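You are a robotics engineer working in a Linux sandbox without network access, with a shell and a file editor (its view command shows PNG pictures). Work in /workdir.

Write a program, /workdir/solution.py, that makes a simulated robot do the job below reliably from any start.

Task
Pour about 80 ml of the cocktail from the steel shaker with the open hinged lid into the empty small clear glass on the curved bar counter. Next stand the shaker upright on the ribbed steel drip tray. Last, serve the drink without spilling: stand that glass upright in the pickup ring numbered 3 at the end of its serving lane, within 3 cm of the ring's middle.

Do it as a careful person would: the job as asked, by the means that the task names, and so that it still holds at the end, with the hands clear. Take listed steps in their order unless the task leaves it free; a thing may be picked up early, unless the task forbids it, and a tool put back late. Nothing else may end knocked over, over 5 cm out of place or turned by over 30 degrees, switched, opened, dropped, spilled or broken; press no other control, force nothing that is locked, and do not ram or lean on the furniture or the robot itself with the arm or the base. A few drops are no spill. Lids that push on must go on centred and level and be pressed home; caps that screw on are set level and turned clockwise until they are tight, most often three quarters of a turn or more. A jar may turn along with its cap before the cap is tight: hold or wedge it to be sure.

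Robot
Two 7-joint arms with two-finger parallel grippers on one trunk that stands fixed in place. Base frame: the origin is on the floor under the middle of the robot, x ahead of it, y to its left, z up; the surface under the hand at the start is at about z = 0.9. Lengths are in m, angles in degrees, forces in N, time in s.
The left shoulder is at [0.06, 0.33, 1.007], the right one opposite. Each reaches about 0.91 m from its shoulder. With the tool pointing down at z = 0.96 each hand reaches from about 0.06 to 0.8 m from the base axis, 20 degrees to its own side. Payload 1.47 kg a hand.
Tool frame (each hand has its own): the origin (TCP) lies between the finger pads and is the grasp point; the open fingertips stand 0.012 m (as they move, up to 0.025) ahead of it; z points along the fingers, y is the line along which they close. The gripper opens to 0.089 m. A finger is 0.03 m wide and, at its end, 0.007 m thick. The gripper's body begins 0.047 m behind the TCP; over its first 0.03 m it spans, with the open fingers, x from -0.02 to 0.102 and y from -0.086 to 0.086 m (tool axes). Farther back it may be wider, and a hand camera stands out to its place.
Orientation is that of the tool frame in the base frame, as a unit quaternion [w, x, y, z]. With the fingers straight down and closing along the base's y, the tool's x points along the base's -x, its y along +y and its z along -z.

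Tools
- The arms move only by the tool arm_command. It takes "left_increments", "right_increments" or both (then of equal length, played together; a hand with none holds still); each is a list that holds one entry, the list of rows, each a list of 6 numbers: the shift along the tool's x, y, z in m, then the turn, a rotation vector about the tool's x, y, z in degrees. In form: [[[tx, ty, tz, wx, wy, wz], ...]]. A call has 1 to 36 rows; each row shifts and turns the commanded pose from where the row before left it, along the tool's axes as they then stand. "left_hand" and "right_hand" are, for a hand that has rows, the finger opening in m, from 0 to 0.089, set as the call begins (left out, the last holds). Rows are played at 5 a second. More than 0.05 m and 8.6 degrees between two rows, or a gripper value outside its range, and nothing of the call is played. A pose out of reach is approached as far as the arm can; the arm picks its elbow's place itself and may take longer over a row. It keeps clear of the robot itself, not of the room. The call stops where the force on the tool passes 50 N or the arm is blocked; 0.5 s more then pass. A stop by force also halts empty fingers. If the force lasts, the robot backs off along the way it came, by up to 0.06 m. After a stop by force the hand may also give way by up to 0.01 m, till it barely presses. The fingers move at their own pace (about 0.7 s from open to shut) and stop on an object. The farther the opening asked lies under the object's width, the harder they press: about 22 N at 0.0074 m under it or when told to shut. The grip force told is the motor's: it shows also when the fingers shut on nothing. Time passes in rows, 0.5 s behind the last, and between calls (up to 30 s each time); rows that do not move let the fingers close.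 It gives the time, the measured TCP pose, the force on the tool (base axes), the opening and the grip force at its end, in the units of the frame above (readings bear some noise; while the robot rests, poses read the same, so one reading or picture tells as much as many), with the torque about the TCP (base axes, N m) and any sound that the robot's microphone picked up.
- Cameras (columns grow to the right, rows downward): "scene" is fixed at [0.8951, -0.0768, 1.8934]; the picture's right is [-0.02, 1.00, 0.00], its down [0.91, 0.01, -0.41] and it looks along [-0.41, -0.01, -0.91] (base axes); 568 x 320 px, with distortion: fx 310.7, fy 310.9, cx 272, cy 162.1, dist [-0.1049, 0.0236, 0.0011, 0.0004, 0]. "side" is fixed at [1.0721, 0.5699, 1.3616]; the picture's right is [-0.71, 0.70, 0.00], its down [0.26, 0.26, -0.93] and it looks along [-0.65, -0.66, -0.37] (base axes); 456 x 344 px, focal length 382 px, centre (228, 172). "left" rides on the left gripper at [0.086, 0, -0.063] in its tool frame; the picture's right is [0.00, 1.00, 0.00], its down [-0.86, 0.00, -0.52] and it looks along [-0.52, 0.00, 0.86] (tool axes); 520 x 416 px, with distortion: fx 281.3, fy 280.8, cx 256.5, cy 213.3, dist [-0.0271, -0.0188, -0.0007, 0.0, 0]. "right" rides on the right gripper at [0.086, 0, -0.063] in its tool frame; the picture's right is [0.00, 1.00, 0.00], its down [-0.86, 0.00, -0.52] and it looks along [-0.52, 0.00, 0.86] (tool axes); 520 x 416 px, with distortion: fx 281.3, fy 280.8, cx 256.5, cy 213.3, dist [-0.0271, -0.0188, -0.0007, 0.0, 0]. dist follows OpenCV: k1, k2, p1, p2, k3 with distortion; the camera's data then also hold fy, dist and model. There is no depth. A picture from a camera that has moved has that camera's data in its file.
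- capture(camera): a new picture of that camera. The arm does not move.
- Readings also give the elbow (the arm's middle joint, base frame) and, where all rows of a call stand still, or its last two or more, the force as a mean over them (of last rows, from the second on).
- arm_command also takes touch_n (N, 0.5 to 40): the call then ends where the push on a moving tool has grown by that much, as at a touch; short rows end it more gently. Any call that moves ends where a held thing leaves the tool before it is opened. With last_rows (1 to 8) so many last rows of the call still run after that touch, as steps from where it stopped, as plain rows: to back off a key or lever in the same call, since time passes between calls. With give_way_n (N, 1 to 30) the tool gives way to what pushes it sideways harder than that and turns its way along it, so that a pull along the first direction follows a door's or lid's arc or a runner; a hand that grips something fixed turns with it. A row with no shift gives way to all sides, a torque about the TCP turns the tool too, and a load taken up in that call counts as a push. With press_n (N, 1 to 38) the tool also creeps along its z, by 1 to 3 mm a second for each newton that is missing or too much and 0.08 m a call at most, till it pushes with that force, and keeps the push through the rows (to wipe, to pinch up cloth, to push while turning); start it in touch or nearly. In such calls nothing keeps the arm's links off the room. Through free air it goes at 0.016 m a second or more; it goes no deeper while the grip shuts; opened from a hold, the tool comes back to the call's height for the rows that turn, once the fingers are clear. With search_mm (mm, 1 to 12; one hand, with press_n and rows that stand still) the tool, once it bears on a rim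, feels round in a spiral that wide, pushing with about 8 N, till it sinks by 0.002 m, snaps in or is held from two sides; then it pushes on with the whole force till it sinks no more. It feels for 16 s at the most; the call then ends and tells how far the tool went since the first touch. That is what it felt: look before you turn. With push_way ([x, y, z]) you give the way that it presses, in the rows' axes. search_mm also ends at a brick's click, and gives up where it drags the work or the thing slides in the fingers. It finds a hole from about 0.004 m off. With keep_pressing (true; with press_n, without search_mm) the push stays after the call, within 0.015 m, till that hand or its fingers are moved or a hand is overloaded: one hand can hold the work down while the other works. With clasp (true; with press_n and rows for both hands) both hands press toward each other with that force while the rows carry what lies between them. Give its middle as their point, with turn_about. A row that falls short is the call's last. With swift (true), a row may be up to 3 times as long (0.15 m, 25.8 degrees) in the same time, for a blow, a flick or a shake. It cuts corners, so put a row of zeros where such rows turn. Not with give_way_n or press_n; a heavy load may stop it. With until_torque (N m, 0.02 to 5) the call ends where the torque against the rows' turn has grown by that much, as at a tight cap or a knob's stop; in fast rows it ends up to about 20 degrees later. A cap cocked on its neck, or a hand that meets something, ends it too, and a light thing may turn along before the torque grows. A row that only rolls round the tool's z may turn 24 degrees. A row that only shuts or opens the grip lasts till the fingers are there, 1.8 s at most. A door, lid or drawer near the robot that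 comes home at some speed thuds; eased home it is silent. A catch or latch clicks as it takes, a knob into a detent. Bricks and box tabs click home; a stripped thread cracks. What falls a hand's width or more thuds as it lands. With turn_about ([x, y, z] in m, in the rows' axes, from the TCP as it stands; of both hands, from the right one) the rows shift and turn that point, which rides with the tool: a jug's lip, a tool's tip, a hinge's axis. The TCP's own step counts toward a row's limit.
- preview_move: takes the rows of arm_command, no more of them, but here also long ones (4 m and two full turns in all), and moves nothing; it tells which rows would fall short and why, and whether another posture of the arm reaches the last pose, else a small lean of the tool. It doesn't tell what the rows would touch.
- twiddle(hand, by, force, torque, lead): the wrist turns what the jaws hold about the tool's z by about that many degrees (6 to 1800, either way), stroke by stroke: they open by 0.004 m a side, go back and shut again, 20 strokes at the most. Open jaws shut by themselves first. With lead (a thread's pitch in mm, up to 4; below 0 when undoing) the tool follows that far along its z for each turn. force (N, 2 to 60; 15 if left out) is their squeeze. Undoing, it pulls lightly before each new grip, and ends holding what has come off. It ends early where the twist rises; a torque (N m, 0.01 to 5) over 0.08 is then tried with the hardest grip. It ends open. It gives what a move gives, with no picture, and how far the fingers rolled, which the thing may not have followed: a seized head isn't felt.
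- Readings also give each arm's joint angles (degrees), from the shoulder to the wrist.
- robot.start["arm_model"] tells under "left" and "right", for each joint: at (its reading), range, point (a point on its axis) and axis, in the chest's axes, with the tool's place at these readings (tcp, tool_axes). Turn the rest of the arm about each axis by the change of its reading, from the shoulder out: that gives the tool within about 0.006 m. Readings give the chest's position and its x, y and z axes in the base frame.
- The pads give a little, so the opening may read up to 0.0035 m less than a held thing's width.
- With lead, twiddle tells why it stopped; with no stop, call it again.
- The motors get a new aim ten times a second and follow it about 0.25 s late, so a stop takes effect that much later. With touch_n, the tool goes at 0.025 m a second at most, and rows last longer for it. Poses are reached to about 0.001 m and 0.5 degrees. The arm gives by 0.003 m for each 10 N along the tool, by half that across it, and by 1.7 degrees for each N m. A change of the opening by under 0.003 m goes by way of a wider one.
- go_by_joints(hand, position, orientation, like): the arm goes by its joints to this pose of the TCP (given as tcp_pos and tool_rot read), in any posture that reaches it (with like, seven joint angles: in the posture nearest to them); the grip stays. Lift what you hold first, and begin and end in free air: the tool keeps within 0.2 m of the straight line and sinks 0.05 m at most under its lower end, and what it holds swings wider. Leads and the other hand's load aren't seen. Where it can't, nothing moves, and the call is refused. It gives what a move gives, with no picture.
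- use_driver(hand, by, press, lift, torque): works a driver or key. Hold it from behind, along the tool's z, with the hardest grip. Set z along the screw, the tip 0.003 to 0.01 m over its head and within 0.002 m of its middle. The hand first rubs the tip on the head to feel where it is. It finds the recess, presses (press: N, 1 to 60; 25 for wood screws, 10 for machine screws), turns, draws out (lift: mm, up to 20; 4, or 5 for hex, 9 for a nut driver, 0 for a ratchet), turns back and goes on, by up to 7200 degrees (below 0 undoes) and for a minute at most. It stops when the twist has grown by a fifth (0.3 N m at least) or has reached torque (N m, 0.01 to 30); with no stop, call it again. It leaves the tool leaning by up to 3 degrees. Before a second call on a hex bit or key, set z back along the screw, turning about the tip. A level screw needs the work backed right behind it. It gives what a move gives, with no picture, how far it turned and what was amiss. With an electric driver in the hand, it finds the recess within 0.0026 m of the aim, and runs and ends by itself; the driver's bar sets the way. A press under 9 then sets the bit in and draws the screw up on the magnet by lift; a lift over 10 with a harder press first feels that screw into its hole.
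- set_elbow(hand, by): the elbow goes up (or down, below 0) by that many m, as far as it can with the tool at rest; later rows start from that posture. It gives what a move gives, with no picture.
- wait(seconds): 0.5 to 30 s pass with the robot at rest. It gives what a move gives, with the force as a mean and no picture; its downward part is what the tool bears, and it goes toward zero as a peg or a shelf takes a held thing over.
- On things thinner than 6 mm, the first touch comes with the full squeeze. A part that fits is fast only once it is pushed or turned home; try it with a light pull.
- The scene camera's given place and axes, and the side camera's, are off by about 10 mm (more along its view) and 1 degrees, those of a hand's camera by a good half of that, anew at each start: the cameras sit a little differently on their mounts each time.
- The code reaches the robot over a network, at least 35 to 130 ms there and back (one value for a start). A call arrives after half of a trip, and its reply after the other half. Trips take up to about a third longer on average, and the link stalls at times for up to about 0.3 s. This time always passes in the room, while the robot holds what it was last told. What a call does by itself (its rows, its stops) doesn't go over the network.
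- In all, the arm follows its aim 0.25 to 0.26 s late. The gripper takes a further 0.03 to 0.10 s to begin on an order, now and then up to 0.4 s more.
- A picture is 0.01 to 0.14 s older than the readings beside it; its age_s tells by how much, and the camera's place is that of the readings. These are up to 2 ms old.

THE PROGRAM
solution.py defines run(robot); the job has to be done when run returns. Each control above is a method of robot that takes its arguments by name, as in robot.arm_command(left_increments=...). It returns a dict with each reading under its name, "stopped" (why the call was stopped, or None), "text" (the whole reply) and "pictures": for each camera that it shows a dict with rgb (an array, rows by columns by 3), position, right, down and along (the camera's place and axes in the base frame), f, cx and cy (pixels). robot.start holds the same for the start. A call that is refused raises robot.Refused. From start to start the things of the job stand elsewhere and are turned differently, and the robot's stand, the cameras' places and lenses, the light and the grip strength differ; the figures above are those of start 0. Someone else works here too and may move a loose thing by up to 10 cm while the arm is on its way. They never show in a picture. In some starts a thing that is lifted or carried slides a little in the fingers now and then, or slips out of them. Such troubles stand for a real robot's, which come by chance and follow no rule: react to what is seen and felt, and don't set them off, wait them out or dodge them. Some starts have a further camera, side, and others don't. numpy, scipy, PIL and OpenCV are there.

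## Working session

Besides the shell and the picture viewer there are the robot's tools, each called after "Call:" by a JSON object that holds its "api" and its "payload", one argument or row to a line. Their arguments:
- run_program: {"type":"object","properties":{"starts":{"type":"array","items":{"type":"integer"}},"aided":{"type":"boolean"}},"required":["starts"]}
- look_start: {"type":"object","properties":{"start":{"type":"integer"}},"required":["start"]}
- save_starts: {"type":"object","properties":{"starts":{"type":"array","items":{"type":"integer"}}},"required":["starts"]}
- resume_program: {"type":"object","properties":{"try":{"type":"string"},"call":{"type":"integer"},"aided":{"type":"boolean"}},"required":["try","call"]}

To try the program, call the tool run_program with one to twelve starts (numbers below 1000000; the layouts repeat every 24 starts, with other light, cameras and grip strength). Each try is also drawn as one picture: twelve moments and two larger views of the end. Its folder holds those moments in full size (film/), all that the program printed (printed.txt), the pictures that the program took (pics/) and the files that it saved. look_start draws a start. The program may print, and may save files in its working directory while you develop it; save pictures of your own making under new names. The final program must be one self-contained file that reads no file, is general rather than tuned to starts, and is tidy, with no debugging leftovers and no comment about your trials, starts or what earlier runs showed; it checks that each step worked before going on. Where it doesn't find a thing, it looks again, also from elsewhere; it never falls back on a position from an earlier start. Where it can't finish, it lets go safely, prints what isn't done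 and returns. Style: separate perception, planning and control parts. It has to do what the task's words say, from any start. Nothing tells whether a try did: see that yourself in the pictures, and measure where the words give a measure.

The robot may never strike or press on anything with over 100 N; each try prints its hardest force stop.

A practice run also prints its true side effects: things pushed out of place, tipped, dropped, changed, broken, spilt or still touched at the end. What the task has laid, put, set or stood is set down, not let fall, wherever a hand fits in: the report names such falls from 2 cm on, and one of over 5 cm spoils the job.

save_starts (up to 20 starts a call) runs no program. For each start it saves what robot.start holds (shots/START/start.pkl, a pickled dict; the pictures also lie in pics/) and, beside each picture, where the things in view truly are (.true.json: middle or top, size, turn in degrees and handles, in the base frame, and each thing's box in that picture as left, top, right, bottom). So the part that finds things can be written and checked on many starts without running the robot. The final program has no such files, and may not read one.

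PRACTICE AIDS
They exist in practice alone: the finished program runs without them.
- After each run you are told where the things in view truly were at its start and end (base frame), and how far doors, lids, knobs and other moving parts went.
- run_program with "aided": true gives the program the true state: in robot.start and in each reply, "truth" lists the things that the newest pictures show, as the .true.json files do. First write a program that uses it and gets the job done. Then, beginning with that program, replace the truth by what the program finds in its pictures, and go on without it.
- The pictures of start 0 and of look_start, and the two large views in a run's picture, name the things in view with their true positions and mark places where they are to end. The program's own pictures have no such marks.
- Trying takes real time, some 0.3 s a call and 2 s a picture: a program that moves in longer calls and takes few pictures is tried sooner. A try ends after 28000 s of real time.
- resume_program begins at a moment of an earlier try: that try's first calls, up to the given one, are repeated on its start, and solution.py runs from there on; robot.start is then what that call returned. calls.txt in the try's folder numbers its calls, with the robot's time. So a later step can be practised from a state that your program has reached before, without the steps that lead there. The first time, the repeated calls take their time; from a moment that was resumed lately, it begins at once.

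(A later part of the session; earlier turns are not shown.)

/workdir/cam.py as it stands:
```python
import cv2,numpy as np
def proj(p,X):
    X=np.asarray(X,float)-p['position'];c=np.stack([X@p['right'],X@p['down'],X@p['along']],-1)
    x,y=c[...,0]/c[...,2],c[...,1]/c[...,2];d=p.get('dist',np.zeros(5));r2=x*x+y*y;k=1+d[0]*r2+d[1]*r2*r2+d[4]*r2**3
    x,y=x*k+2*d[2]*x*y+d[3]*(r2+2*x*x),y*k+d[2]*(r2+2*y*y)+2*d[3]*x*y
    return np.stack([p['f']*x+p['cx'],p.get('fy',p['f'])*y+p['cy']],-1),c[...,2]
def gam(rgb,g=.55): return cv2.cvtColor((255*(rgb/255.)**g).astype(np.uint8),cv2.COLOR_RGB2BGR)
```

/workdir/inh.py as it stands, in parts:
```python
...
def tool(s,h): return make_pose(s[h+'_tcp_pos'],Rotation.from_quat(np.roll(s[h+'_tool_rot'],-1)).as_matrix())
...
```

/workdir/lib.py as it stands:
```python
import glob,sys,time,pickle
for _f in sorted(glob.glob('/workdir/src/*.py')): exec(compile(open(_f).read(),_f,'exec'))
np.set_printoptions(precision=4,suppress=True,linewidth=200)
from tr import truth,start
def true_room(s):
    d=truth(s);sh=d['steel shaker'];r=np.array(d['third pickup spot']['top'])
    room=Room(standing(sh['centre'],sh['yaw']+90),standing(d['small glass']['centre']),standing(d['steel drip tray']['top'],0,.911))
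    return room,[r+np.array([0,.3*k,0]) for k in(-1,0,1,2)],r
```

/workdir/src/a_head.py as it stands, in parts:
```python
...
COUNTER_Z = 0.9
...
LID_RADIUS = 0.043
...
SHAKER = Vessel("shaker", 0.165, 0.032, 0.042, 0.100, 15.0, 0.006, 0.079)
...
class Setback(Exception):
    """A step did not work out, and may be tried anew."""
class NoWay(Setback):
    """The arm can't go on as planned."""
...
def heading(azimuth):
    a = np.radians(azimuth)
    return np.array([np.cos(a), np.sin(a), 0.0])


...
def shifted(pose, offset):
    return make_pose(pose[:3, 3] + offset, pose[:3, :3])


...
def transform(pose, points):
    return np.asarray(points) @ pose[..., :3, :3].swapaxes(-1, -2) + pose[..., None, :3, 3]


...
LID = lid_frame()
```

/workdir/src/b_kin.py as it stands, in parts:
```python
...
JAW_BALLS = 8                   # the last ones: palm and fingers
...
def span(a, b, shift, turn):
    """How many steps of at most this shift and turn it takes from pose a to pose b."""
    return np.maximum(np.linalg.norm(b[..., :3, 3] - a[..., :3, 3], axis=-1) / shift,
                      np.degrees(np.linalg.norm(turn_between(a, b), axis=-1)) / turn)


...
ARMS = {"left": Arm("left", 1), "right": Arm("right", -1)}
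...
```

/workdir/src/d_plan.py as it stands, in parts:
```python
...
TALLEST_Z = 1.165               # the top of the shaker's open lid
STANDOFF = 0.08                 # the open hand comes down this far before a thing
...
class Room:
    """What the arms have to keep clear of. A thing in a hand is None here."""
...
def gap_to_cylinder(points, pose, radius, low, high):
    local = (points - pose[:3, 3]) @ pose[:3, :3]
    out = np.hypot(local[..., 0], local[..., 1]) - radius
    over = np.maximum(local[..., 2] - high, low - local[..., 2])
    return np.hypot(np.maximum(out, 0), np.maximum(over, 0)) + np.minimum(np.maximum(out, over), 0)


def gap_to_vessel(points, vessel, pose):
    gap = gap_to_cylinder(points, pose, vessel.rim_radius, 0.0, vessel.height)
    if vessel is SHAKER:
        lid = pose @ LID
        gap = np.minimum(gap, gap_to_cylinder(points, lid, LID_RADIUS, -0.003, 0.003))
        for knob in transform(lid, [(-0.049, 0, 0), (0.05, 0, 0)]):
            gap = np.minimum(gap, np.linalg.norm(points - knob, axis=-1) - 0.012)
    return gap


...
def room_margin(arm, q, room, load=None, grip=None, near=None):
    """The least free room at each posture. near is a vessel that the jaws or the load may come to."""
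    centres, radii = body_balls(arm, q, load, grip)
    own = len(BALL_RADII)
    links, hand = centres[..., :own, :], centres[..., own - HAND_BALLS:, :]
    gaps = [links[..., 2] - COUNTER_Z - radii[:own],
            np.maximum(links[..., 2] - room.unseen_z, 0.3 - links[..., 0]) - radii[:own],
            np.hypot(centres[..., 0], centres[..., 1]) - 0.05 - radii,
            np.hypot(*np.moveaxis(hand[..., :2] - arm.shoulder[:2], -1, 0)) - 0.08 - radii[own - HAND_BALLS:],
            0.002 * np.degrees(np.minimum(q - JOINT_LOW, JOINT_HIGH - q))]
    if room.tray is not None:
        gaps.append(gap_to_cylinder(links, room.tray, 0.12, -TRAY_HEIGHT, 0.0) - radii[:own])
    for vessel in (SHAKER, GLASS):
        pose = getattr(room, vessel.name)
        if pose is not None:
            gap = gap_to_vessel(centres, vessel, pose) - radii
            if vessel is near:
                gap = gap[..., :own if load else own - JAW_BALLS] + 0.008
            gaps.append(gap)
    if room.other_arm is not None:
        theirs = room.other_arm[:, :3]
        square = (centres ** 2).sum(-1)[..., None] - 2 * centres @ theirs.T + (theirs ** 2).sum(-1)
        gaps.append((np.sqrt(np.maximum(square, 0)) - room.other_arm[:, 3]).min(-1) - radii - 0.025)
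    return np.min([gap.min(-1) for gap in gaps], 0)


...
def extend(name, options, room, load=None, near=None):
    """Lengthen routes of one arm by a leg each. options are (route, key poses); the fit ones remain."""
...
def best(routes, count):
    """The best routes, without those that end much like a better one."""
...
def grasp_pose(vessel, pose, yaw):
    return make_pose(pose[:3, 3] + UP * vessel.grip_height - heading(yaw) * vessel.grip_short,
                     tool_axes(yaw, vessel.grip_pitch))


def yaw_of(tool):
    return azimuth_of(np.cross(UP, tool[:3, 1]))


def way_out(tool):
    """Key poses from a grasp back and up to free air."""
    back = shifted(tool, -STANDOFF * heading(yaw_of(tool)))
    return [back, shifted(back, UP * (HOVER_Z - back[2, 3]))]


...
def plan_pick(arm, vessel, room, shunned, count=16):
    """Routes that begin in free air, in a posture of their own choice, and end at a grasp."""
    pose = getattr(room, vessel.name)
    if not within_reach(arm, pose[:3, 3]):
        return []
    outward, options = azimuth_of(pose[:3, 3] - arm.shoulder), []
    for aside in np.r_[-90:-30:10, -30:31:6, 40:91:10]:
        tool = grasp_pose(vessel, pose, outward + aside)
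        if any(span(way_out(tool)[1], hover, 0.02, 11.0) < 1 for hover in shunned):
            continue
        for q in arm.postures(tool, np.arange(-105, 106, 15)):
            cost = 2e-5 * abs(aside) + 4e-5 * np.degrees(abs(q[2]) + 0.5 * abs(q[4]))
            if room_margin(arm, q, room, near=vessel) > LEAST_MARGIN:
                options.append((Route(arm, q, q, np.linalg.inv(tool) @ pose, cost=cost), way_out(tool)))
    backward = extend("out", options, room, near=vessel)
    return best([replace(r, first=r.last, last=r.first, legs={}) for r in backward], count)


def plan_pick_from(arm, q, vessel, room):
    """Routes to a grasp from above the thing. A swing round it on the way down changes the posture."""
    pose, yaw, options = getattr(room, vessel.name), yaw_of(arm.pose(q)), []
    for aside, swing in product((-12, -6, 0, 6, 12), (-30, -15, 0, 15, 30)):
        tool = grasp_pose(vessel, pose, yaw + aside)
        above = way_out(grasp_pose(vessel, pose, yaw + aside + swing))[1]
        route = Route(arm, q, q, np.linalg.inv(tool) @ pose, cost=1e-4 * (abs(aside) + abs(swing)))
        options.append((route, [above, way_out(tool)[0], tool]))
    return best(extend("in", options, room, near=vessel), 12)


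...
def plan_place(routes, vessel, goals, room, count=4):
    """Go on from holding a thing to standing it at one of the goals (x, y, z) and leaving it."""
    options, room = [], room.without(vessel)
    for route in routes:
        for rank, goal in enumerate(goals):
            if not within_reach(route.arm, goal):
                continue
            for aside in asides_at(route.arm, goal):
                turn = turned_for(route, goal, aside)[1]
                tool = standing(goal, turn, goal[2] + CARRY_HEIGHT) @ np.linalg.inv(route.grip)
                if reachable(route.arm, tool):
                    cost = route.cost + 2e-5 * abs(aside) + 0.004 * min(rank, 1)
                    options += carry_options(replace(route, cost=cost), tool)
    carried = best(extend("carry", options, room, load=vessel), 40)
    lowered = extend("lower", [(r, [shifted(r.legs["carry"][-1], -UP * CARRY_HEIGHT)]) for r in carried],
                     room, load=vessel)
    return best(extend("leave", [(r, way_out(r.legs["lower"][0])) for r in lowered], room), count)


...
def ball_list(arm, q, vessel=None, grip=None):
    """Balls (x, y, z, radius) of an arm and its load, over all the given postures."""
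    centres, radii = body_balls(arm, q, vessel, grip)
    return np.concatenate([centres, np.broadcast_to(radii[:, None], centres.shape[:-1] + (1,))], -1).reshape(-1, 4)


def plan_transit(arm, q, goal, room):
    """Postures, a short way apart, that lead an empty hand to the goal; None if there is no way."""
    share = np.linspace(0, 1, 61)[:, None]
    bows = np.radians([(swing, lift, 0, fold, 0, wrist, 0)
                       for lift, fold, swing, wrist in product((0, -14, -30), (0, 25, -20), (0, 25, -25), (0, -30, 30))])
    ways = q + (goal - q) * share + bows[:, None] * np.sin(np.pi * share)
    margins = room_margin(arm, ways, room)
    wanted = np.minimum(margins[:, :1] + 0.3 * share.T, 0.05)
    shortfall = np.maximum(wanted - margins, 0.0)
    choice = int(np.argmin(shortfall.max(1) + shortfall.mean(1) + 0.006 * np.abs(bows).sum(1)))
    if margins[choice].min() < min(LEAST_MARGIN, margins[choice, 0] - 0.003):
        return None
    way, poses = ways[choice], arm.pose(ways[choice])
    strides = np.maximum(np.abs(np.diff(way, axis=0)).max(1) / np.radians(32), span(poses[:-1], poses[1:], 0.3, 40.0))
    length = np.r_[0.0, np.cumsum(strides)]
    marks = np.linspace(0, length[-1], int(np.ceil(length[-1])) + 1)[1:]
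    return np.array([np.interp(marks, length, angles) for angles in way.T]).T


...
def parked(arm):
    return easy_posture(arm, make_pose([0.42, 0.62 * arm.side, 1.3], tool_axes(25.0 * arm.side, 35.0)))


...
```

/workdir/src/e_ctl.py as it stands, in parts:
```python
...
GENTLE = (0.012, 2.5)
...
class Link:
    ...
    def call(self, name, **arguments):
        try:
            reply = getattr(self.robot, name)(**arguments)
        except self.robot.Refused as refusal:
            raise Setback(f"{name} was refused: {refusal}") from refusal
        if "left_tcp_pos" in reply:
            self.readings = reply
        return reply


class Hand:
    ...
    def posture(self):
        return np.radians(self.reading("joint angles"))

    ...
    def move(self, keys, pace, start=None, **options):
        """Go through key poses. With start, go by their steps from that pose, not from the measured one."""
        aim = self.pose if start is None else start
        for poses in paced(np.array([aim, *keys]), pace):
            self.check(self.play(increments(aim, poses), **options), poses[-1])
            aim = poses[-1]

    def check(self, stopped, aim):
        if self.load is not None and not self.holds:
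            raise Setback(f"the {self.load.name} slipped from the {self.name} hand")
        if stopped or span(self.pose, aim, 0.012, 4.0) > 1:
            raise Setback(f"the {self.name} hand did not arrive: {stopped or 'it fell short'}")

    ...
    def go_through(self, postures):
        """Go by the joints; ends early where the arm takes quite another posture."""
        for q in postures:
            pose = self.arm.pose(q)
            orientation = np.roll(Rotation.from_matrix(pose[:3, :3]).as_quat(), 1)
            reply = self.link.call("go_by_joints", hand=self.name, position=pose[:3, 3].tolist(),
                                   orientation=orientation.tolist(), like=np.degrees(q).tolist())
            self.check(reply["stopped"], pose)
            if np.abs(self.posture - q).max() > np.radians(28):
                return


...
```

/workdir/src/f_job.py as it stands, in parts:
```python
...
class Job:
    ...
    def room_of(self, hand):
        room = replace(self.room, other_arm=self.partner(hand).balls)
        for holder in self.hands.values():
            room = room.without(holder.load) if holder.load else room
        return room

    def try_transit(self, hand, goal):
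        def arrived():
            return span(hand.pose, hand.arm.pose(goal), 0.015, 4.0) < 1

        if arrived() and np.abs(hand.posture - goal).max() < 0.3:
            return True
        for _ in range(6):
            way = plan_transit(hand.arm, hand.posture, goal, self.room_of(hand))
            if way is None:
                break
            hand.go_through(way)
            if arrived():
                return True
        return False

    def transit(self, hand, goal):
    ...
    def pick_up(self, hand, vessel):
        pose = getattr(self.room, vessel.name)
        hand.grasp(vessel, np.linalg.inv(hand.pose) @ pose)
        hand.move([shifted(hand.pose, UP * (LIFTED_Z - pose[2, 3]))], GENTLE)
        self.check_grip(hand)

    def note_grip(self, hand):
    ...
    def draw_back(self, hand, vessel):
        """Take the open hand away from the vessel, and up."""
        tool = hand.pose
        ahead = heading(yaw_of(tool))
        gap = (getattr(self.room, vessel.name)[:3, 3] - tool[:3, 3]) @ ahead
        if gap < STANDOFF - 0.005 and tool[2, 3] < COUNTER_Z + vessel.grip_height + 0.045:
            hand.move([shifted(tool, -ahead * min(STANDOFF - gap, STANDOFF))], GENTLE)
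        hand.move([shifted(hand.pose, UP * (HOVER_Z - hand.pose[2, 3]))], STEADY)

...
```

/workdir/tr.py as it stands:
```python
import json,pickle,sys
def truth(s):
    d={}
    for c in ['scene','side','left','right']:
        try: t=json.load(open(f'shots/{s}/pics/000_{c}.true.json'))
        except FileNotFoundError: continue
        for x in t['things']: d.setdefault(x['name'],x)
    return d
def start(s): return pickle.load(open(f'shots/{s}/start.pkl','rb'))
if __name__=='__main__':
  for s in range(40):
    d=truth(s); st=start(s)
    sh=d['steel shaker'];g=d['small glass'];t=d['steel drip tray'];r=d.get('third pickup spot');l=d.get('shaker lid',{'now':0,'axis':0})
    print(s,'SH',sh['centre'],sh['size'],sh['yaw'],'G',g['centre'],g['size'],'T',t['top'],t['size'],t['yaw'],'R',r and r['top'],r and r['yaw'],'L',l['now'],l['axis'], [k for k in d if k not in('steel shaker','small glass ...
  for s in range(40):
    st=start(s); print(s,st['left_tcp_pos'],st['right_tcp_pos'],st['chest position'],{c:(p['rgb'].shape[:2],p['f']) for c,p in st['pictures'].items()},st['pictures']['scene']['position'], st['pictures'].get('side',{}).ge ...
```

```bash
cd /workdir; cat lg.py inh.py sh2.py; python lg.py 012_start115 0 10; python lg.py 012_start103 26 38; du -sh runs
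```

```text
import sys,pickle,numpy as np
np.set_printoptions(precision=3,suppress=True,linewidth=220)
L=pickle.load(open(sys.argv[1]+'/log.pkl','rb'));a,b=int(sys.argv[2]),int(sys.argv[3])
for i,e in list(enumerate(L))[a:b]:
    A=e['args'];h=A.get('hand') or A.get('camera') or ('left' if 'left_increments' in A else 'right' if 'right_increments' in A else '');s=e['state'];T=e['truth']
    o='%d t%.0f %s %s %s'%(i,s['time_s'],e['name'][:7],h[:5],e['tag'][-28:])
    if h in('left','right') and e['name']!='capture': o+=' %s w%.4f F%.1f'%(np.array(s[h+'_tcp_pos']),s[h+'_grip_width'],s[h+'_contact_force'][2])
    if e['name']=='wait': o+=' %s s %.2f %.2f'%(A['seconds'],s['left_mean force'][2],s['right_mean force'][2])
    for n in('steel shaker','small glass'):
        if n in T: o+=' |%s %s t%s'%(n[6],np.array(T[n]['centre']),T[n].get('tilt'))
    print(o,(s['stopped'] or '')[:40] if e['name']!='capture' else '')
from lib import *
def tool(s,h): return make_pose(s[h+'_tcp_pos'],Rotation.from_quat(np.roll(s[h+'_tool_rot'],-1)).as_matrix())
for d in sys.argv[1:]:
    L=pickle.load(open(d+'/log.pkl','rb'));print(d);prev={}
    for i,e in enumerate(L):
        if not e['job'] or e['name']=='capture': continue
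        for h,(n,g) in e['job']['loads'].items():
            if n is None: prev.pop(h,None);continue
            t=e['truth']['steel shaker' if n=='shaker' else 'small glass'];T=tool(e['state'],h)
            c=(np.array(t['centre'])-T[:3,3])@T[:3,:3];w=e['state'][h+'_grip_width']
            if h not in prev or np.linalg.norm(c-prev[h][0])>.0025 or abs(w-prev[h][1])>.0004:
                print('  ',i,'t%.0f'%e['state']['time_s'],n,e['tag'][-24:],(c*1000).round(),'w %.4f'%w,'tilt',t['tilt'],'foot',t['foot_top_z'][0]);prev[h]=(c,w)
import sys,pickle
from cam import *;from mont import *
L=pickle.load(open(sys.argv[1]+'/log.pkl','rb'))
P=[(i,c,p,e['tag']) for i,e in enumerate(L) for c,p in e['reply'].get('pictures',{}).items() if i>0]
a,b=int(sys.argv[2]),int(sys.argv[3]);P=P[a:b]
cv2.imwrite('v/a.png',mont([gam(p['rgb'],.7) for i,c,p,t in P],int(sys.argv[4]),(390,312),['%d %s %s'%(i,c[0],t[-22:]) for i,c,p,t in P]))
800M	runsTraceback (most recent call last):
  File "/workdir/lg.py", line 3, in <module>
    L=pickle.load(open(sys.argv[1]+'/log.pkl','rb'));a,b=int(sys.argv[2]),int(sys.argv[3])
                  ~~~~^^^^^^^^^^^^^^^^^^^^^^^^^^^^^
FileNotFoundError: [Errno 2] No such file or directory: '012_start115/log.pkl'
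Traceback (most recent call last):
  File "/workdir/lg.py", line 3, in <module>
    L=pickle.load(open(sys.argv[1]+'/log.pkl','rb'));a,b=int(sys.argv[2]),int(sys.argv[3])
                  ~~~~^^^^^^^^^^^^^^^^^^^^^^^^^^^^^
FileNotFoundError: [Errno 2] No such file or directory: '012_start103/log.pkl'
```

```bash
cd /workdir && python lg.py 012_start96 54 118
```

```text
Traceback (most recent call last):
  File "/workdir/lg.py", line 3, in <module>
    L=pickle.load(open(sys.argv[1]+'/log.pkl','rb'));a,b=int(sys.argv[2]),int(sys.argv[3])
                  ~~~~^^^^^^^^^^^^^^^^^^^^^^^^^^^^^
FileNotFoundError: [Errno 2] No such file or directory: '012_start96/log.pkl'
```

```bash
cd /workdir && df -h . | tail -1; python lg.py runs/012_start115 0 10; python lg.py runs/012_start103 26 38; python inh.py runs/012_start96
```

```text
/dev/vda        252G  2.3G   79G   3% /
0 t0 start  >_run_code><module>>__init__ |s [0.415 0.298 0.983] t0 |g [ 0.708 -0.092  0.943] t0 
1 t2 go_by_j left ansit>try_transit>go_through [0.357 0.185 1.282] w0.0886 F-0.1 |s [0.415 0.298 0.983] t0 |g [ 0.708 -0.092  0.943] t0 
2 t3 go_by_j left ansit>try_transit>go_through [0.414 0.252 1.283] w0.0886 F0.0 |s [0.415 0.298 0.983] t0 |g [ 0.708 -0.092  0.943] t0 
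3 t4 go_by_j left ansit>try_transit>go_through [0.454 0.336 1.286] w0.0886 F0.5 |s [0.415 0.298 0.983] t0 |g [ 0.708 -0.092  0.943] t0 
4 t6 go_by_j left ansit>try_transit>go_through [0.47  0.43  1.291] w0.0886 F0.4 |s [0.415 0.298 0.983] t0 |g [ 0.708 -0.092  0.943] t0 
5 t7 go_by_j left ansit>try_transit>go_through [0.458 0.528 1.296] w0.0886 F0.1 |s [0.415 0.298 0.983] t0 |g [ 0.708 -0.092  0.943] t0 
6 t8 go_by_j left ansit>try_transit>go_through [0.419 0.62  1.3  ] w0.0886 F-1.0 |s [0.415 0.298 0.983] t0 |g [ 0.708 -0.092  0.943] t0 
26 t32 go_by_j right ansit>try_transit>go_through [ 0.486 -0.033  1.406] w0.0888 F0.6 |s [ 0.799 -0.088  0.983] t0 |g [ 0.924 -0.221  0.943] t0 
27 t33 go_by_j right ansit>try_transit>go_through [ 0.577 -0.002  1.482] w0.0888 F0.8 |s [ 0.799 -0.088  0.983] t0 |g [ 0.924 -0.221  0.943] t0 
28 t35 go_by_j right ansit>try_transit>go_through [ 0.673 -0.036  1.419] w0.0888 F0.4 |s [ 0.799 -0.088  0.983] t0 |g [ 0.924 -0.221  0.943] t0 
29 t36 go_by_j right ansit>try_transit>go_through [ 0.713 -0.08   1.23 ] w0.0888 F-0.6 |s [ 0.799 -0.088  0.983] t0 |g [ 0.924 -0.221  0.943] t0 
30 t36 capture right approach>confirm>sight_of |s [ 0.799 -0.088  0.983] t0 |g [ 0.924 -0.221  0.943] t0 
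31 t40 arm_com right _p>approach>move [ 0.714 -0.101  1.231] w0.0888 F0.2 |s [ 0.799 -0.088  0.983] t0 |g [ 0.924 -0.221  0.943] t0 
32 t40 capture right approach>confirm>sight_of |s [ 0.799 -0.088  0.983] t0 |g [ 0.924 -0.221  0.943] t0 
33 t44 arm_com right _p>approach>move [ 0.714 -0.097  1.172] w0.0888 F0.4 |s [ 0.799 -0.088  0.983] t0 |g [ 0.924 -0.221  0.943] t0 
34 t44 capture right approach>confirm>sight_of |s [ 0.799 -0.088  0.983] t0 |g [ 0.924 -0.221  0.943] t0 
35 t46 arm_com right _p>approach>move [ 0.714 -0.094  1.145] w0.0888 F0.1 |s [ 0.799 -0.088  0.983] t0 |g [ 0.924 -0.221  0.943] t0 stopped in row 4 (right hand): the force
36 t48 arm_com right ver>free_hand>draw_back>move [ 0.714 -0.093  1.231] w0.0888 F-0.5 |s [ 0.799 -0.088  0.983] t0 |g [ 0.924 -0.221  0.943] t0 
37 t48 capture right recover>sight_of |s [ 0.799 -0.088  0.983] t0 |g [ 0.924 -0.221  0.943] t0 
runs/012_start96
   45 t70 glass _p>pick_up>move [-13.  -0.  13.] w 0.0741 tilt 0 foot 0.927
   73 t122 shaker _p>pick_up>move [-15.  -0.  11.] w 0.0791 tilt 0 foot 0.927
   80 t132 shaker _p>pour>move [-45.  -0.  21.] w 0.0816 tilt 2 foot 0.899
   110 t228 shaker _p>pick_up>move [-30.  -0.  16.] w 0.0798 tilt 0 foot 0.912
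   133 t274 shaker _p>pick_up>move [-16.   0.  10.] w 0.0781 tilt 0 foot 0.927
   201 t524 glass _p>pick_up>move [-13.  -1.  12.] w 0.0738 tilt 0 foot 0.927
```

```bash
cd /workdir && cat lib.py mock.py && cat > d1.py <<'E'
from lib import *
import pickle
L=pickle.load(open('runs/012_start115/log.pkl','rb'))
s=L[-1]['state']
for h in('left','right'): print(s[h+'_joint angles'],s[h+'_tcp_pos'],L[0]['state'][h+'_joint angles'],L[0]['state'][h+'_tcp_pos'])
arm=ARMS['right'];q=np.radians(s['right_joint angles']);room=Room(unseen_z=TALLEST_Z,other_arm=ball_list(ARMS['left'],np.radians(s['left_joint angles'])))
print(room_margin(arm,q,room),room_margin(arm,q,Room()),plan_transit(arm,q,parked(arm),room))
import glob
for d in sorted(glob.glob('shots/*/start.pkl')):
    s=pickle.load(open(d,'rb'));print(d[6:9],[ (np.round(s[h+'_tcp_pos'],2).tolist(),round(float(room_margin(ARMS[h],np.radians(s[h+'_joint angles']),Room(unseen_z=TALLEST_Z))),3)) for h in('left','right')])
E
python d1.py
```

```text
import glob,sys,time,pickle
for _f in sorted(glob.glob('/workdir/src/*.py')): exec(compile(open(_f).read(),_f,'exec'))
np.set_printoptions(precision=4,suppress=True,linewidth=200)
from tr import truth,start
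def true_room(s):
    d=truth(s);sh=d['steel shaker'];r=np.array(d['third pickup spot']['top'])
    room=Room(standing(sh['centre'],sh['yaw']+90),standing(d['small glass']['centre']),standing(d['steel drip tray']['top'],0,.911))
    return room,[r+np.array([0,.3*k,0]) for k in(-1,0,1,2)],r
"""kinematic stand-in robot for dry runs: python mock.py starts..."""
import sys,copy,time,os
import numpy as np
from tr import truth,start
G={};exec(compile(open('solution.py').read(),'solution.py','exec'),G);globals().update({k:v for k,v in G.items() if not k.startswith('__')})
os.chdir('/workdir')
class Mock:
    class Refused(Exception): pass
    def __init__(s,n,moves=()):
        st=start(n);d=truth(n);s.d=d;s.t=0;s.pics=st['pictures'];s.moves=list(moves);s.n=0
        s.q={h:np.radians(st[h+'_joint angles']) for h in ARMS};s.aim={h:ARMS[h].pose(s.q[h]) for h in ARMS};s.w={h:.089 for h in ARMS};s.held={h:None for h in ARMS}
        sh=d['steel shaker'];s.P={'shaker':standing(sh['centre'],sh['yaw']+90),'glass':standing(d['small glass']['centre']),'tray':standing(d['steel drip tray']['top'],0,.911)}
        s.vol=138.;s.worst=(1,);s.start=s.reply();s.start['pictures']=s.pics
    def reply(s,stopped=None,mean=0):
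        r=dict(time_s=s.t,stopped=stopped,text='');s.n+=1
        for m in s.moves:
            if m[0]==s.n and not any(x and x[0].name==m[1] for x in s.held.values()): s.P[m[1]]=shifted(s.P[m[1]],np.array([*m[2],0]));print('  (moved',m,')')
        for h,a in ARMS.items():
            P=a.pose(s.q[h]);w=0
            if s.held[h]: w=(2.19+s.vol*.00981) if s.held[h][0] is SHAKER else 1.33
            r.update({h+'_tcp_pos':P[:3,3].round(4).tolist(),h+'_tool_rot':np.roll(Rotation.from_matrix(P[:3,:3]).as_quat(),1).round(3).tolist(),h+'_joint angles':np.degrees(s.q[h]).round(1).tolist(),h+'_grip_width':s.w[h],h+'_contact_force':[0,0,-w+np.random.randn()*.5]})
            if mean: r[h+'_mean force']=[0,0,-w+np.random.randn()*.5/np.sqrt(10*mean)]
        T=lambda n,v,o:dict(name=n,centre=transform(s.P[v.name],[[0,0,v.height/2]])[0],yaw=azimuth_of(s.P[v.name][:3,0])-90,foot_top_z=[s.P[v.name][2,3],0])
        r['truth']=[T('steel shaker',SHAKER,0),T('small glass',GLASS,0),dict(name='steel drip tray',top=s.P['tray'][:3,3],yaw=-90),s.d['third pickup spot']]
        return r
    def surf(s,p): return .911 if np.all(np.abs(p[:2]-s.P['tray'][:2,3])<[.095,.08]) else .9
    def arm_command(s,touch_n=None,**k):
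        h='left' if 'left_increments' in k else 'right';a=ARMS[h];rows=np.array(k[h+'_increments'][0]);assert len(rows)<=36
        assert np.linalg.norm(rows[:,:3],axis=1).max()<=.05 and np.linalg.norm(rows[:,3:],axis=1).max()<=8.6,rows
        if h+'_hand' in k:
            s.w[h]=k[h+'_hand'];s.held[h]=None
            if s.w[h]<.05:
                for v in(SHAKER,GLASS):
                    if distance(s.aim[h][:3,3],s.P[v.name][:3,3])<.02: s.held[h]=(v,np.linalg.inv(s.aim[h])@s.P[v.name]);s.w[h]=v.grip_width
        for r in rows:
            s.aim[h]=s.aim[h]@make_pose(r[:3],Rotation.from_rotvec(np.radians(r[3:])).as_matrix());s.t+=max(.2,np.linalg.norm(r[:3])/.025 if touch_n else 0)
            q,m=a.follow(s.q[h][None],np.array([[s.aim[h]]*2]));s.q[h]=q[0,-1]
            o=other(a);room=Room(s.P['shaker'],s.P['glass'],s.P['tray'],ball_list(o,s.q[o.name],*(s.held[o.name] or (None,None))))
            for x in s.held.values():
                if x: room=room.without(x[0])
            near=None
            if s.held[h]:
                v,g=s.held[h];s.P[v.name]=s.aim[h]@g;near=GLASS if v is SHAKER else None
                if v is SHAKER: s.vol=min(s.vol,np.interp(np.degrees(np.arccos(min(1,s.P['shaker'][2,2]))),np.array(CAPACITY_TILTS)+(0 if rows.shape[0]!=4 or r is None else 9*(np.abs(r-rows[-1]).max()>0)),CAPACITY_ML))
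            else:
                for v in(SHAKER,GLASS):
                    if distance(s.aim[h][:3,3],s.P[v.name][:3,3])<.1: near=v
            m=room_margin(a,s.q[h],room,*(s.held[h] or (None,None)),near=near)
            if m<s.worst[0]: s.worst=(round(float(m),4),s.n,h)
            if touch_n and s.held[h] and s.P[v.name][2,3]<s.surf(s.P[v.name][:3,3]): s.t+=.5;return s.reply('touch')
        s.t+=.5;return s.reply()
    def wait(s,seconds): s.t+=seconds;return s.reply(mean=seconds)
    def capture(s,camera): return dict(pictures={camera:s.pics[camera]},truth=s.reply()['truth'])
    def go_by_joints(s,hand,position,orientation,like):
        h=hand;a=ARMS[h];o=other(a);q=np.radians(like);c=a.postures(a.pose(q),like[6]+np.array([-8,-4,0,4,8]));c=c[np.abs(c-q).max(1)<.2]
        if len(c): q=c[np.random.randint(len(c))]
        room=Room(s.P['shaker'],s.P['glass'],s.P['tray'],ball_list(o,s.q[o.name],*(s.held[o.name] or (None,None))))
        m=room_margin(a,np.linspace(s.q[h],q,10),room).min()
        if m<s.worst[0]: s.worst=(round(float(m),4),s.n,h,'joints')
        s.q[h]=q;s.aim[h]=a.pose(q);s.t+=1.6;return s.reply()
if __name__=='__main__':
    for n in map(int,sys.argv[1:]):
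        print('== start',n);m=Mock(n);os.chdir('/tmp');run(m);os.chdir('/workdir');print('worst margin',m.worst,'poured %.0f'%(138-m.vol))
[-0.7, -39.5, -28.2, 118.4, -16.8, 42.4, -1.1] [0.4194, 0.6204, 1.2997] [46.6, -19.1, -4.4, 81.0, -1.6, 118.0, -138.3] [0.2877, 0.1409, 1.2836]
[-132.6, -71.2, 20.6, 90.2, 45.7, 152.3, 96.5] [0.3271, -0.3296, 1.2293] [-132.6, -71.2, 20.6, 90.2, 45.7, 152.3, 96.5] [0.327, -0.3297, 1.2293]
-0.044738925546102155 0.005600000000000008 None
0/s [([0.31, 0.08, 1.27], 0.079), ([0.27, -0.17, 1.29], 0.065)]
1/s [([0.36, 0.15, 1.24], 0.062), ([0.3, -0.11, 1.3], 0.074)]
10/ [([0.29, 0.51, 1.26], 0.075), ([0.34, -0.19, 1.23], 0.045)]
11/ [([0.31, 0.1, 1.28], 0.076), ([0.32, -0.23, 1.29], 0.08)]
12/ [([0.4, 0.55, 1.2], 0.015), ([0.35, -0.18, 1.24], 0.055)]
13/ [([0.33, 0.2, 1.24], 0.055), ([0.31, -0.08, 1.28], 0.08)]
14/ [([0.38, 0.09, 1.2], 0.014), ([0.3, -0.12, 1.27], 0.074)]
15/ [([0.37, 0.12, 1.2], 0.015), ([0.34, -0.2, 1.28], 0.065)]
16/ [([0.3, 0.25, 1.27], 0.064), ([0.39, -0.05, 1.2], 0.015)]
17/ [([0.38, 0.08, 1.22], 0.041), ([0.31, -0.24, 1.23], 0.052)]
18/ [([0.39, 0.06, 1.2], 0.015), ([0.28, -0.16, 1.3], 0.074)]
19/ [([0.36, 0.16, 1.26], 0.066), ([0.33, -0.33, 1.26], 0.062)]
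2/s [([0.29, 0.26, 1.22], 0.04), ([0.32, -0.06, 1.25], 0.068)]
20/ [([0.38, 0.09, 1.2], 0.015), ([0.33, -0.21, 1.24], 0.058)]
21/ [([0.37, 0.12, 1.23], 0.049), ([0.3, -0.12, 1.29], 0.073)]
22/ [([0.39, 0.07, 1.2], 0.015), ([0.33, -0.21, 1.24], 0.06)]
23/ [([0.36, 0.16, 1.2], 0.014), ([0.37, -0.13, 1.2], 0.015)]
24/ [([0.37, 0.11, 1.2], 0.014), ([0.34, -0.2, 1.23], 0.047)]
25/ [([0.36, 0.14, 1.23], 0.049), ([0.29, -0.13, 1.31], 0.073)]
26/ [([0.32, 0.22, 1.23], 0.048), ([0.32, -0.01, 1.2], 0.015)]
27/ [([0.38, 0.1, 1.23], 0.049), ([0.29, -0.14, 1.28], 0.074)]
28/ [([0.37, 0.13, 1.2], 0.014), ([0.33, -0.22, 1.24], 0.057)]
29/ [([0.3, 0.12, 1.3], 0.071), ([0.3, -0.12, 1.28], 0.074)]
3/s [([0.3, 0.12, 1.31], 0.072), ([0.28, -0.15, 1.31], 0.073)]
30/ [([0.19, 0.59, 1.26], 0.094), ([0.32, 0.01, 1.2], 0.015)]
31/ [([0.32, 0.06, 1.26], 0.08), ([0.34, -0.19, 1.22], 0.036)]
32/ [([0.37, 0.14, 1.22], 0.036), ([0.31, -0.09, 1.28], 0.076)]
33/ [([0.29, 0.13, 1.27], 0.075), ([0.35, -0.17, 1.22], 0.039)]
34/ [([0.29, 0.51, 1.29], 0.073), ([0.34, -0.19, 1.24], 0.059)]
35/ [([0.31, 0.07, 1.28], 0.08), ([0.25, -0.2, 1.32], 0.033)]
36/ [([0.53, 0.07, 1.2], 0.015), ([0.27, -0.17, 1.33], 0.071)]
37/ [([0.34, 0.19, 1.28], 0.06), ([0.37, -0.12, 1.22], 0.044)]
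38/ [([0.36, 0.16, 1.22], 0.037), ([0.37, -0.14, 1.25], 0.063)]
39/ [([0.38, 0.1, 1.23], 0.053), ([0.36, -0.16, 1.25], 0.064)]
4/s [([0.37, 0.13, 1.24], 0.055), ([0.28, -0.15, 1.31], 0.072)]
5/s [([0.38, 0.11, 1.22], 0.039), ([0.35, -0.17, 1.24], 0.056)]
6/s [([0.19, 0.59, 1.24], 0.092), ([0.32, -0.02, 1.26], 0.081)]
7/s [([0.32, 0.04, 1.32], 0.015), ([0.3, -0.25, 1.27], 0.066)]
8/s [([0.27, 0.53, 1.31], 0.075), ([0.28, -0.15, 1.28], 0.076)]
9/s [([0.37, 0.14, 1.22], 0.037), ([0.29, -0.13, 1.29], 0.074)]
```

```bash
cd /workdir && cat > d1.py <<'E'
from lib import *
import pickle,glob
for d in sorted(glob.glob('shots/*/start.pkl'))+glob.glob('runs/01*/log.pkl')+glob.glob('runs/009*/log.pkl'):
    s=pickle.load(open(d,'rb'))
    if isinstance(s,list): s=s[0]['state']
    for h in('left','right'):
        q=np.array(s[h+'_joint angles'])
        if abs(q[2])>30 or abs(q[4])>30 or q[1]<-45 or abs(q[0])>90: print(d,h,q,s[h+'_tcp_pos'],s[h+'_elbow'])
E
python d1.py; ls runs/012_start115 runs/012_start115/*/
```

```text
shots/11/start.pkl right [  83.1  -29.6  -31.4   81.5  -17.9  123.  -134.9] [0.3192, -0.2265, 1.2856] [0.0765, -0.4348, 1.2845]
shots/19/start.pkl right [  75.9  -41.2  -32.2   89.9  -25.   124.  -144.1] [0.327, -0.33, 1.2599] [0.0488, -0.4899, 1.2583]
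shots/34/start.pkl right [  77.3  -27.7  -30.6   91.2  -14.8  112.3 -136.2] [0.3414, -0.1917, 1.2405] [0.0667, -0.4314, 1.2898]
shots/39/start.pkl right [  73.1  -19.3  -30.1   85.6  -10.2  110.9 -139.2] [0.3579, -0.1587, 1.2455] [0.0695, -0.3931, 1.2989]
runs/012_start115/log.pkl right [-132.6  -71.2   20.6   90.2   45.7  152.3   96.5] [0.327, -0.3297, 1.2293] [0.2509, -0.1492, 1.1495]
runs/012_start98/log.pkl left [ 104.7  -46.3  -42.5   90.9  -35.   121.4 -127.6] [0.3814, 0.262, 1.2239] [0.1407, 0.5014, 1.2406]
runs/011_start48/log.pkl left [ 87.5 -60.6 -73.3 108.8   0.   53.8 -65. ] [0.5859, 0.3125, 1.1656] [0.0987, 0.5766, 1.1634]
runs/012_start97/log.pkl left [  75.2  -23.3  -30.3   83.6  -12.9  116.2 -138.8] [0.3417, 0.191, 1.2663] [0.0674, 0.4079, 1.2946]
runs/010_start48/log.pkl left [ 87.5 -60.6 -73.3 108.8   0.   53.8 -65. ] [0.586, 0.3125, 1.1655] [0.1006, 0.5807, 1.165]
runs/009_start43/log.pkl right [-85.1 -30.3  52.9  83.6  26.1 113.5 154.7] [0.4336, -0.3297, 1.2295] [0.0934, -0.2054, 1.2767]
runs/012_start115:
calls.txt
film
film.png
log.pkl
pics
printed.txt
solution.py

runs/012_start115/film/:
00_0s.png
01_0s.png
02_0s.png
03_6s.png
04_6s.png
05_6s.png
06_6s.png
07_6s.png
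08_6s.png
09_8s.png
10_8s.png
11_8s.png

runs/012_start115/pics/:
000_left.json
000_left.png
000_right.json
000_right.png
000_scene.json
000_scene.png
000_side.json
000_side.png
```

View /workdir/runs/012_start115/film.png

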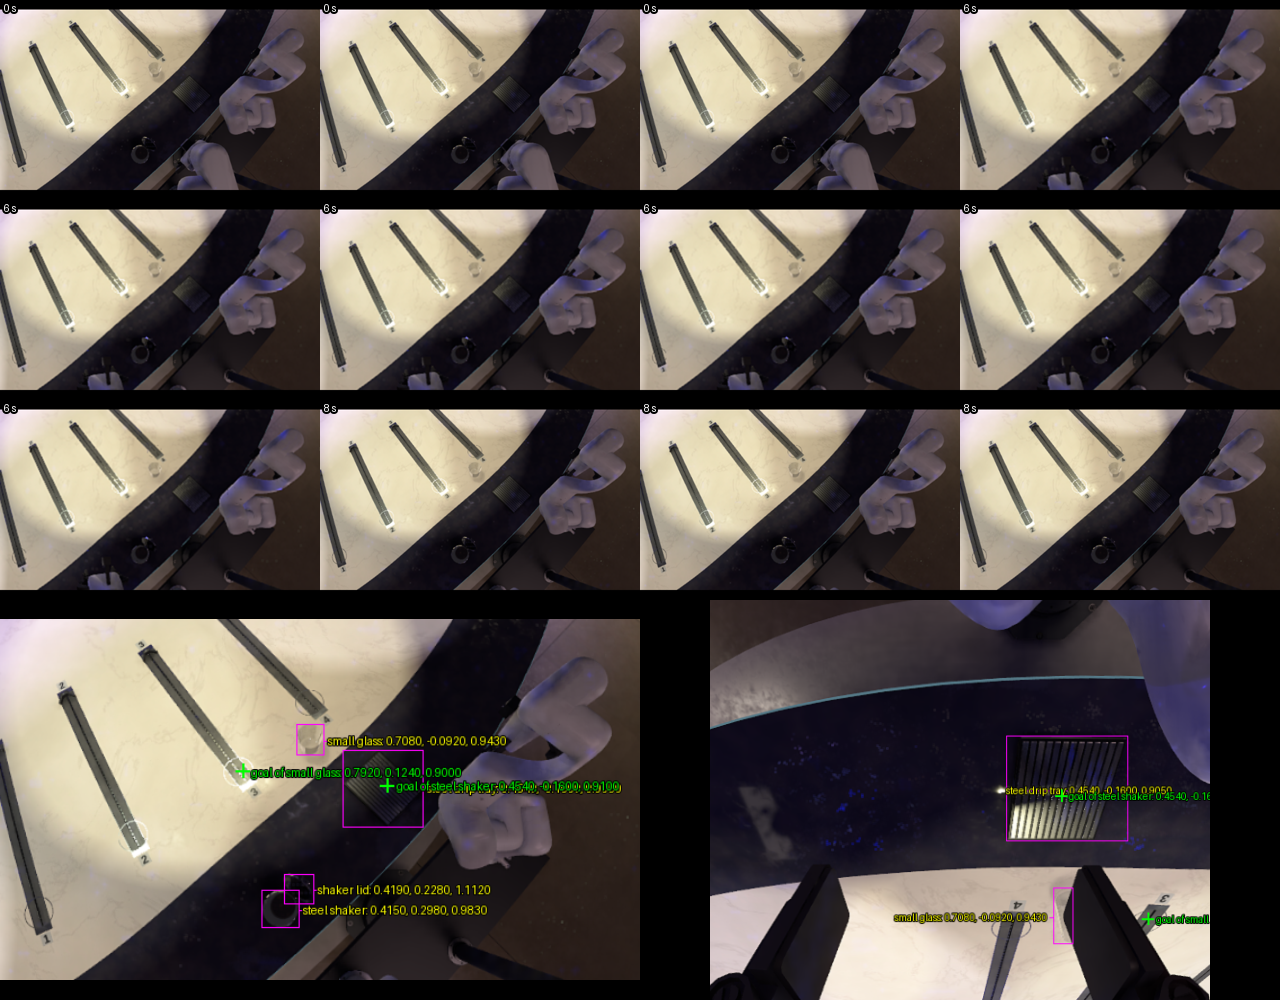

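```bash
cd /workdir && python - <<'E'
import re
p='src/d_plan.py';s=open(p).read()
s=s.replace('''def gap_to_vessel(points, vessel, pose):
    gap = gap_to_cylinder(points, pose, vessel.rim_radius, 0.0, vessel.height)
    if vessel is SHAKER:
        lid = pose @ LID
        gap = np.minimum(gap, gap_to_cylinder(points, lid, LID_RADIUS, -0.003, 0.003))
        for knob in transform(lid, [(-0.049, 0, 0), (0.05, 0, 0)]):
            gap = np.minimum(gap, np.linalg.norm(points - knob, axis=-1) - 0.012)
    return gap
''','''def gap_to_lid(points, shaker):
    lid = shaker @ LID
    gap = gap_to_cylinder(points, lid, LID_RADIUS, -0.003, 0.003)
    for knob in transform(lid, [(-0.049, 0, 0), (0.05, 0, 0)]):
        gap = np.minimum(gap, np.linalg.norm(points - knob, axis=-1) - 0.012)
    return gap
''')
s=s.replace('''            gap = gap_to_vessel(centres, vessel, pose) - radii
            if vessel is near:
                gap = gap[..., :own if load else own - JAW_BALLS] + 0.008
            gaps.append(gap)
''','''            gap = gap_to_cylinder(centres, pose, vessel.rim_radius, 0.0, vessel.height) - radii
            gaps.append(gap[..., :own if load else own - JAW_BALLS] + 0.008 if vessel is near else gap)
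    if room.shaker is not None:
        gaps.append(gap_to_lid(centres, room.shaker) - radii + 0.006 * (near is SHAKER))
''')
s=s.replace('''def way_out(tool):
    """Key poses from a grasp back and up to free air."""
    back = shifted(tool, -STANDOFF * heading(yaw_of(tool)))
''','''def standoff(vessel, pose, yaw):
    """How far before a vessel the open hand comes down or goes up: farther where the lid leans its way."""
    return STANDOFF + 0.06 * max(-pose[:3, 0] @ heading(yaw), 0.0) * (vessel is SHAKER)


def way_out(tool, vessel, pose):
    """Key poses from a grasp back and up to free air."""
    back = shifted(tool, -standoff(vessel, pose, yaw_of(tool)) * heading(yaw_of(tool)))
''')
s=s.replace('''        if any(span(way_out(tool)[1], hover, 0.02, 11.0) < 1 for hover in shunned):''','''        out = way_out(tool, vessel, pose)
        if any(span(out[1], hover, 0.02, 11.0) < 1 for hover in shunned):''')
s=s.replace("cost=cost), way_out(tool)))","cost=cost), out))")
s=s.replace("above = way_out(grasp_pose(vessel, pose, yaw + aside + swing))[1]","above = way_out(grasp_pose(vessel, pose, yaw + aside + swing), vessel, pose)[1]")
s=s.replace("[above, way_out(tool)[0], tool]","[above, way_out(tool, vessel, pose)[0], tool]")
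s=s.replace('''    return best(extend("leave", [(r, way_out(r.legs["lower"][0])) for r in lowered], room), count)''','''    leaving = [(r, way_out(r.legs["lower"][0], vessel, r.legs["lower"][0] @ r.grip)) for r in lowered]
    return best(extend("leave", leaving, room), count)''')
s=s.replace('''def plan_transit(arm, q, goal, room):
    """Postures, a short way apart, that lead an empty hand to the goal; None if there is no way."""
    share = np.linspace(0, 1, 61)[:, None]
    bows = np.radians([(swing, lift, 0, fold, 0, wrist, 0)
                       for lift, fold, swing, wrist in product((0, -14, -30), (0, 25, -20), (0, 25, -25), (0, -30, 30))])
''','''PLAIN_BOWS = np.radians([(swing, lift, 0, fold, 0, wrist, 0) for lift, fold, swing, wrist
                         in product((0, -14, -30), (0, 25, -20), (0, 25, -25), (0, -30, 30))])


def random_bows(seed):
    return np.radians(np.random.default_rng(seed).normal(0.0, 28.0, (400, 7)))


def plan_transit(arm, q, goal, room, bows):
    """Postures, a short way apart, that lead an empty hand to the goal by one of the bows; None if none is free."""
    share = np.linspace(0, 1, 61)[:, None]
''')
open(p,'w').write(s)
p='src/f_job.py';s=open(p).read()
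s=s.replace('''        for _ in range(6):
            way = plan_transit(hand.arm, hand.posture, goal, self.room_of(hand))
            if way is None:
                break
            hand.go_through(way)
            if arrived():
                return True
        return False
''','''        failures = 0
        for _ in range(8):
            bows = random_bows(failures) if failures else PLAIN_BOWS
            way = plan_transit(hand.arm, hand.posture, goal, self.room_of(hand), bows)
            failures += way is None or not hand.go_through(way)
            if arrived() or failures > 2:
                break
        return arrived()
''')
s=s.replace('''        gap = (getattr(self.room, vessel.name)[:3, 3] - tool[:3, 3]) @ ahead
        if gap < STANDOFF - 0.005 and tool[2, 3] < COUNTER_Z + vessel.grip_height + 0.045:
            hand.move([shifted(tool, -ahead * min(STANDOFF - gap, STANDOFF))], GENTLE)
''','''        pose = getattr(self.room, vessel.name)
        back = standoff(vessel, pose, yaw_of(tool)) - max((pose[:3, 3] - tool[:3, 3]) @ ahead - vessel.grip_short, 0.0)
        if back > 0.005 and tool[2, 3] < COUNTER_Z + vessel.grip_height + 0.045:
            hand.move([shifted(tool, -ahead * back)], GENTLE)
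''')
open(p,'w').write(s)
p='src/e_ctl.py';s=open(p).read()
s=s.replace('''        """Go by the joints; ends early where the arm takes quite another posture."""
        for q in postures:
            pose = self.arm.pose(q)
            orientation = np.roll(Rotation.from_matrix(pose[:3, :3]).as_quat(), 1)
            reply = self.link.call("go_by_joints", hand=self.name, position=pose[:3, 3].tolist(),
                                   orientation=orientation.tolist(), like=np.degrees(q).tolist())
            self.check(reply["stopped"], pose)
            if np.abs(self.posture - q).max() > np.radians(28):
                return
''','''        """Go by the joints, until the arm takes quite another posture; tells whether the robot went along."""
        for q in postures:
            pose = self.arm.pose(q)
            orientation = np.roll(Rotation.from_matrix(pose[:3, :3]).as_quat(), 1)
            try:
                reply = self.link.call("go_by_joints", hand=self.name, position=pose[:3, 3].tolist(),
                                       orientation=orientation.tolist(), like=np.degrees(q).tolist())
            except NoWay:
                return False
            self.check(reply["stopped"], pose)
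            if np.abs(self.posture - q).max() > np.radians(28):
                break
        return True
''')
s=s.replace('raise Setback(f"{name} was refused','raise NoWay(f"{name} was refused')
open(p,'w').write(s)
E
cat p1.py; cat > d1.py <<'E'
from lib import *
for r in('012_start115','009_start43'):
    L=pickle.load(open('runs/%s/log.pkl'%r,'rb'));s=L[0]['state']
    arm=ARMS['right'];q=np.radians(s['right_joint angles']);room=Room(unseen_z=TALLEST_Z,other_arm=ball_list(ARMS['left'],parked(ARMS['left'])))
    for k in range(3):
        t=time.time();w=plan_transit(arm,q,parked(arm),room,random_bows(k) if k else PLAIN_BOWS);print(time.time()-t)
        if w is not None: print(np.c_[np.degrees(w).round(),arm.pose(w)[:,:3,3],room_margin(arm,w,room)])
E
OMP_NUM_THREADS=1 python d1.py
```

```text
from lib import *
def show(ch): return ' | '.join('%s %s m%.3f -> %s'%(s.vessel.name,s.route.arm.name,s.route.margin,(s.route.legs['lower'][0]@s.route.grip)[:2,3].round(2))+(' hinge %d'%abs(wrapped(s.route.pour.toward-s.route.pour.turn)) if s.pours else '') for s in ch)
if __name__=='__main__':
  for s in map(int,sys.argv[1:]):
    room,rings,ring=true_room(s);t=time.time();P=Planner(rings,ring)
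    ch=P.pouring(room)
    print(s,'%.0fs'%(time.time()-t),show(ch),flush=True)
0.3581387996673584
1.6166749000549316
[[-115.      -55.       26.       86.       52.      147.       87.        0.3352   -0.3101    1.2704    0.027 ]
 [ -96.      -39.       30.       83.       56.      140.       76.        0.3518   -0.2838    1.3041    0.0513]
 [ -70.      -24.       31.       82.       56.      127.       61.        0.3882   -0.2568    1.3229    0.1008]
 [ -41.      -19.       18.       89.       39.      101.       39.        0.458    -0.2951    1.2875    0.081 ]
 [ -18.      -27.       -4.      103.       12.       72.       19.        0.4657   -0.457     1.287     0.0865]
 [   0.      -40.      -28.      118.      -18.       42.        0.        0.42     -0.62      1.3       0.0685]]
1.4714581966400146
[[-119.      -58.       26.       91.       43.      128.       76.        0.33     -0.4142    1.2763    0.0106]
 [-103.      -45.       29.       92.       39.      103.       55.        0.3733   -0.4882    1.3108    0.0323]
 [ -83.      -33.       29.       95.       33.       78.       32.        0.4423   -0.5322    1.3343    0.0815]
 [ -56.      -27.       19.      101.       19.       55.       13.        0.4874   -0.5412    1.3493    0.0937]
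 [ -28.      -31.       -2.      109.        2.       46.        4.        0.4603   -0.5614    1.3554    0.0864]
 [   0.      -40.      -28.      118.      -18.       42.       -0.        0.42     -0.62      1.3       0.0685]]
0.19884800910949707
[[-68.     -32.      37.      91.      17.      99.     124.       0.4238  -0.3855   1.2696   0.0761]
 [-51.     -34.      20.      97.       9.      85.      93.       0.4066  -0.4474   1.3099   0.0509]
 [-34.     -36.       4.     104.      -0.      71.      62.       0.3927  -0.513    1.3341   0.0404]
 [-17.     -38.     -12.     111.      -9.      57.      31.       0.3945  -0.5749   1.3319   0.0587]
 [  0.     -40.     -28.     118.     -18.      42.       0.       0.42    -0.62     1.3      0.0685]]
0.9439177513122559
[[-72.     -28.      31.      87.      28.     102.     127.       0.4256  -0.4101   1.2909   0.0912]
 [-58.     -27.      11.      92.      27.      90.      99.       0.4012  -0.5      1.3301   0.0759]
 [-44.     -28.      -5.      97.      22.      78.      72.       0.3738  -0.5805   1.3375   0.0814]
 [-28.     -31.     -18.     104.      11.      65.      44.       0.3641  -0.632    1.3217   0.0864]
 [-13.     -35.     -24.     112.      -3.      53.      20.       0.3834  -0.6422   1.3065   0.0776]
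 [  0.     -40.     -28.     118.     -18.      42.      -0.       0.42    -0.62     1.3      0.0685]]
1.459841012954712
[[-68.     -27.      37.      81.      21.      95.     125.       0.4594  -0.3772   1.3269   0.0932]
 [-50.     -25.      20.      81.      14.      77.      94.       0.4632  -0.4393   1.4239   0.0627]
 [-32.     -26.       3.      85.       7.      61.      63.       0.4489  -0.5102   1.4757   0.0563]
 [-15.     -30.     -13.      97.      -4.      49.      31.       0.4292  -0.5814   1.4442   0.0728]
 [  0.     -40.     -28.     118.     -18.      42.      -0.       0.42    -0.62     1.3      0.0685]]
```

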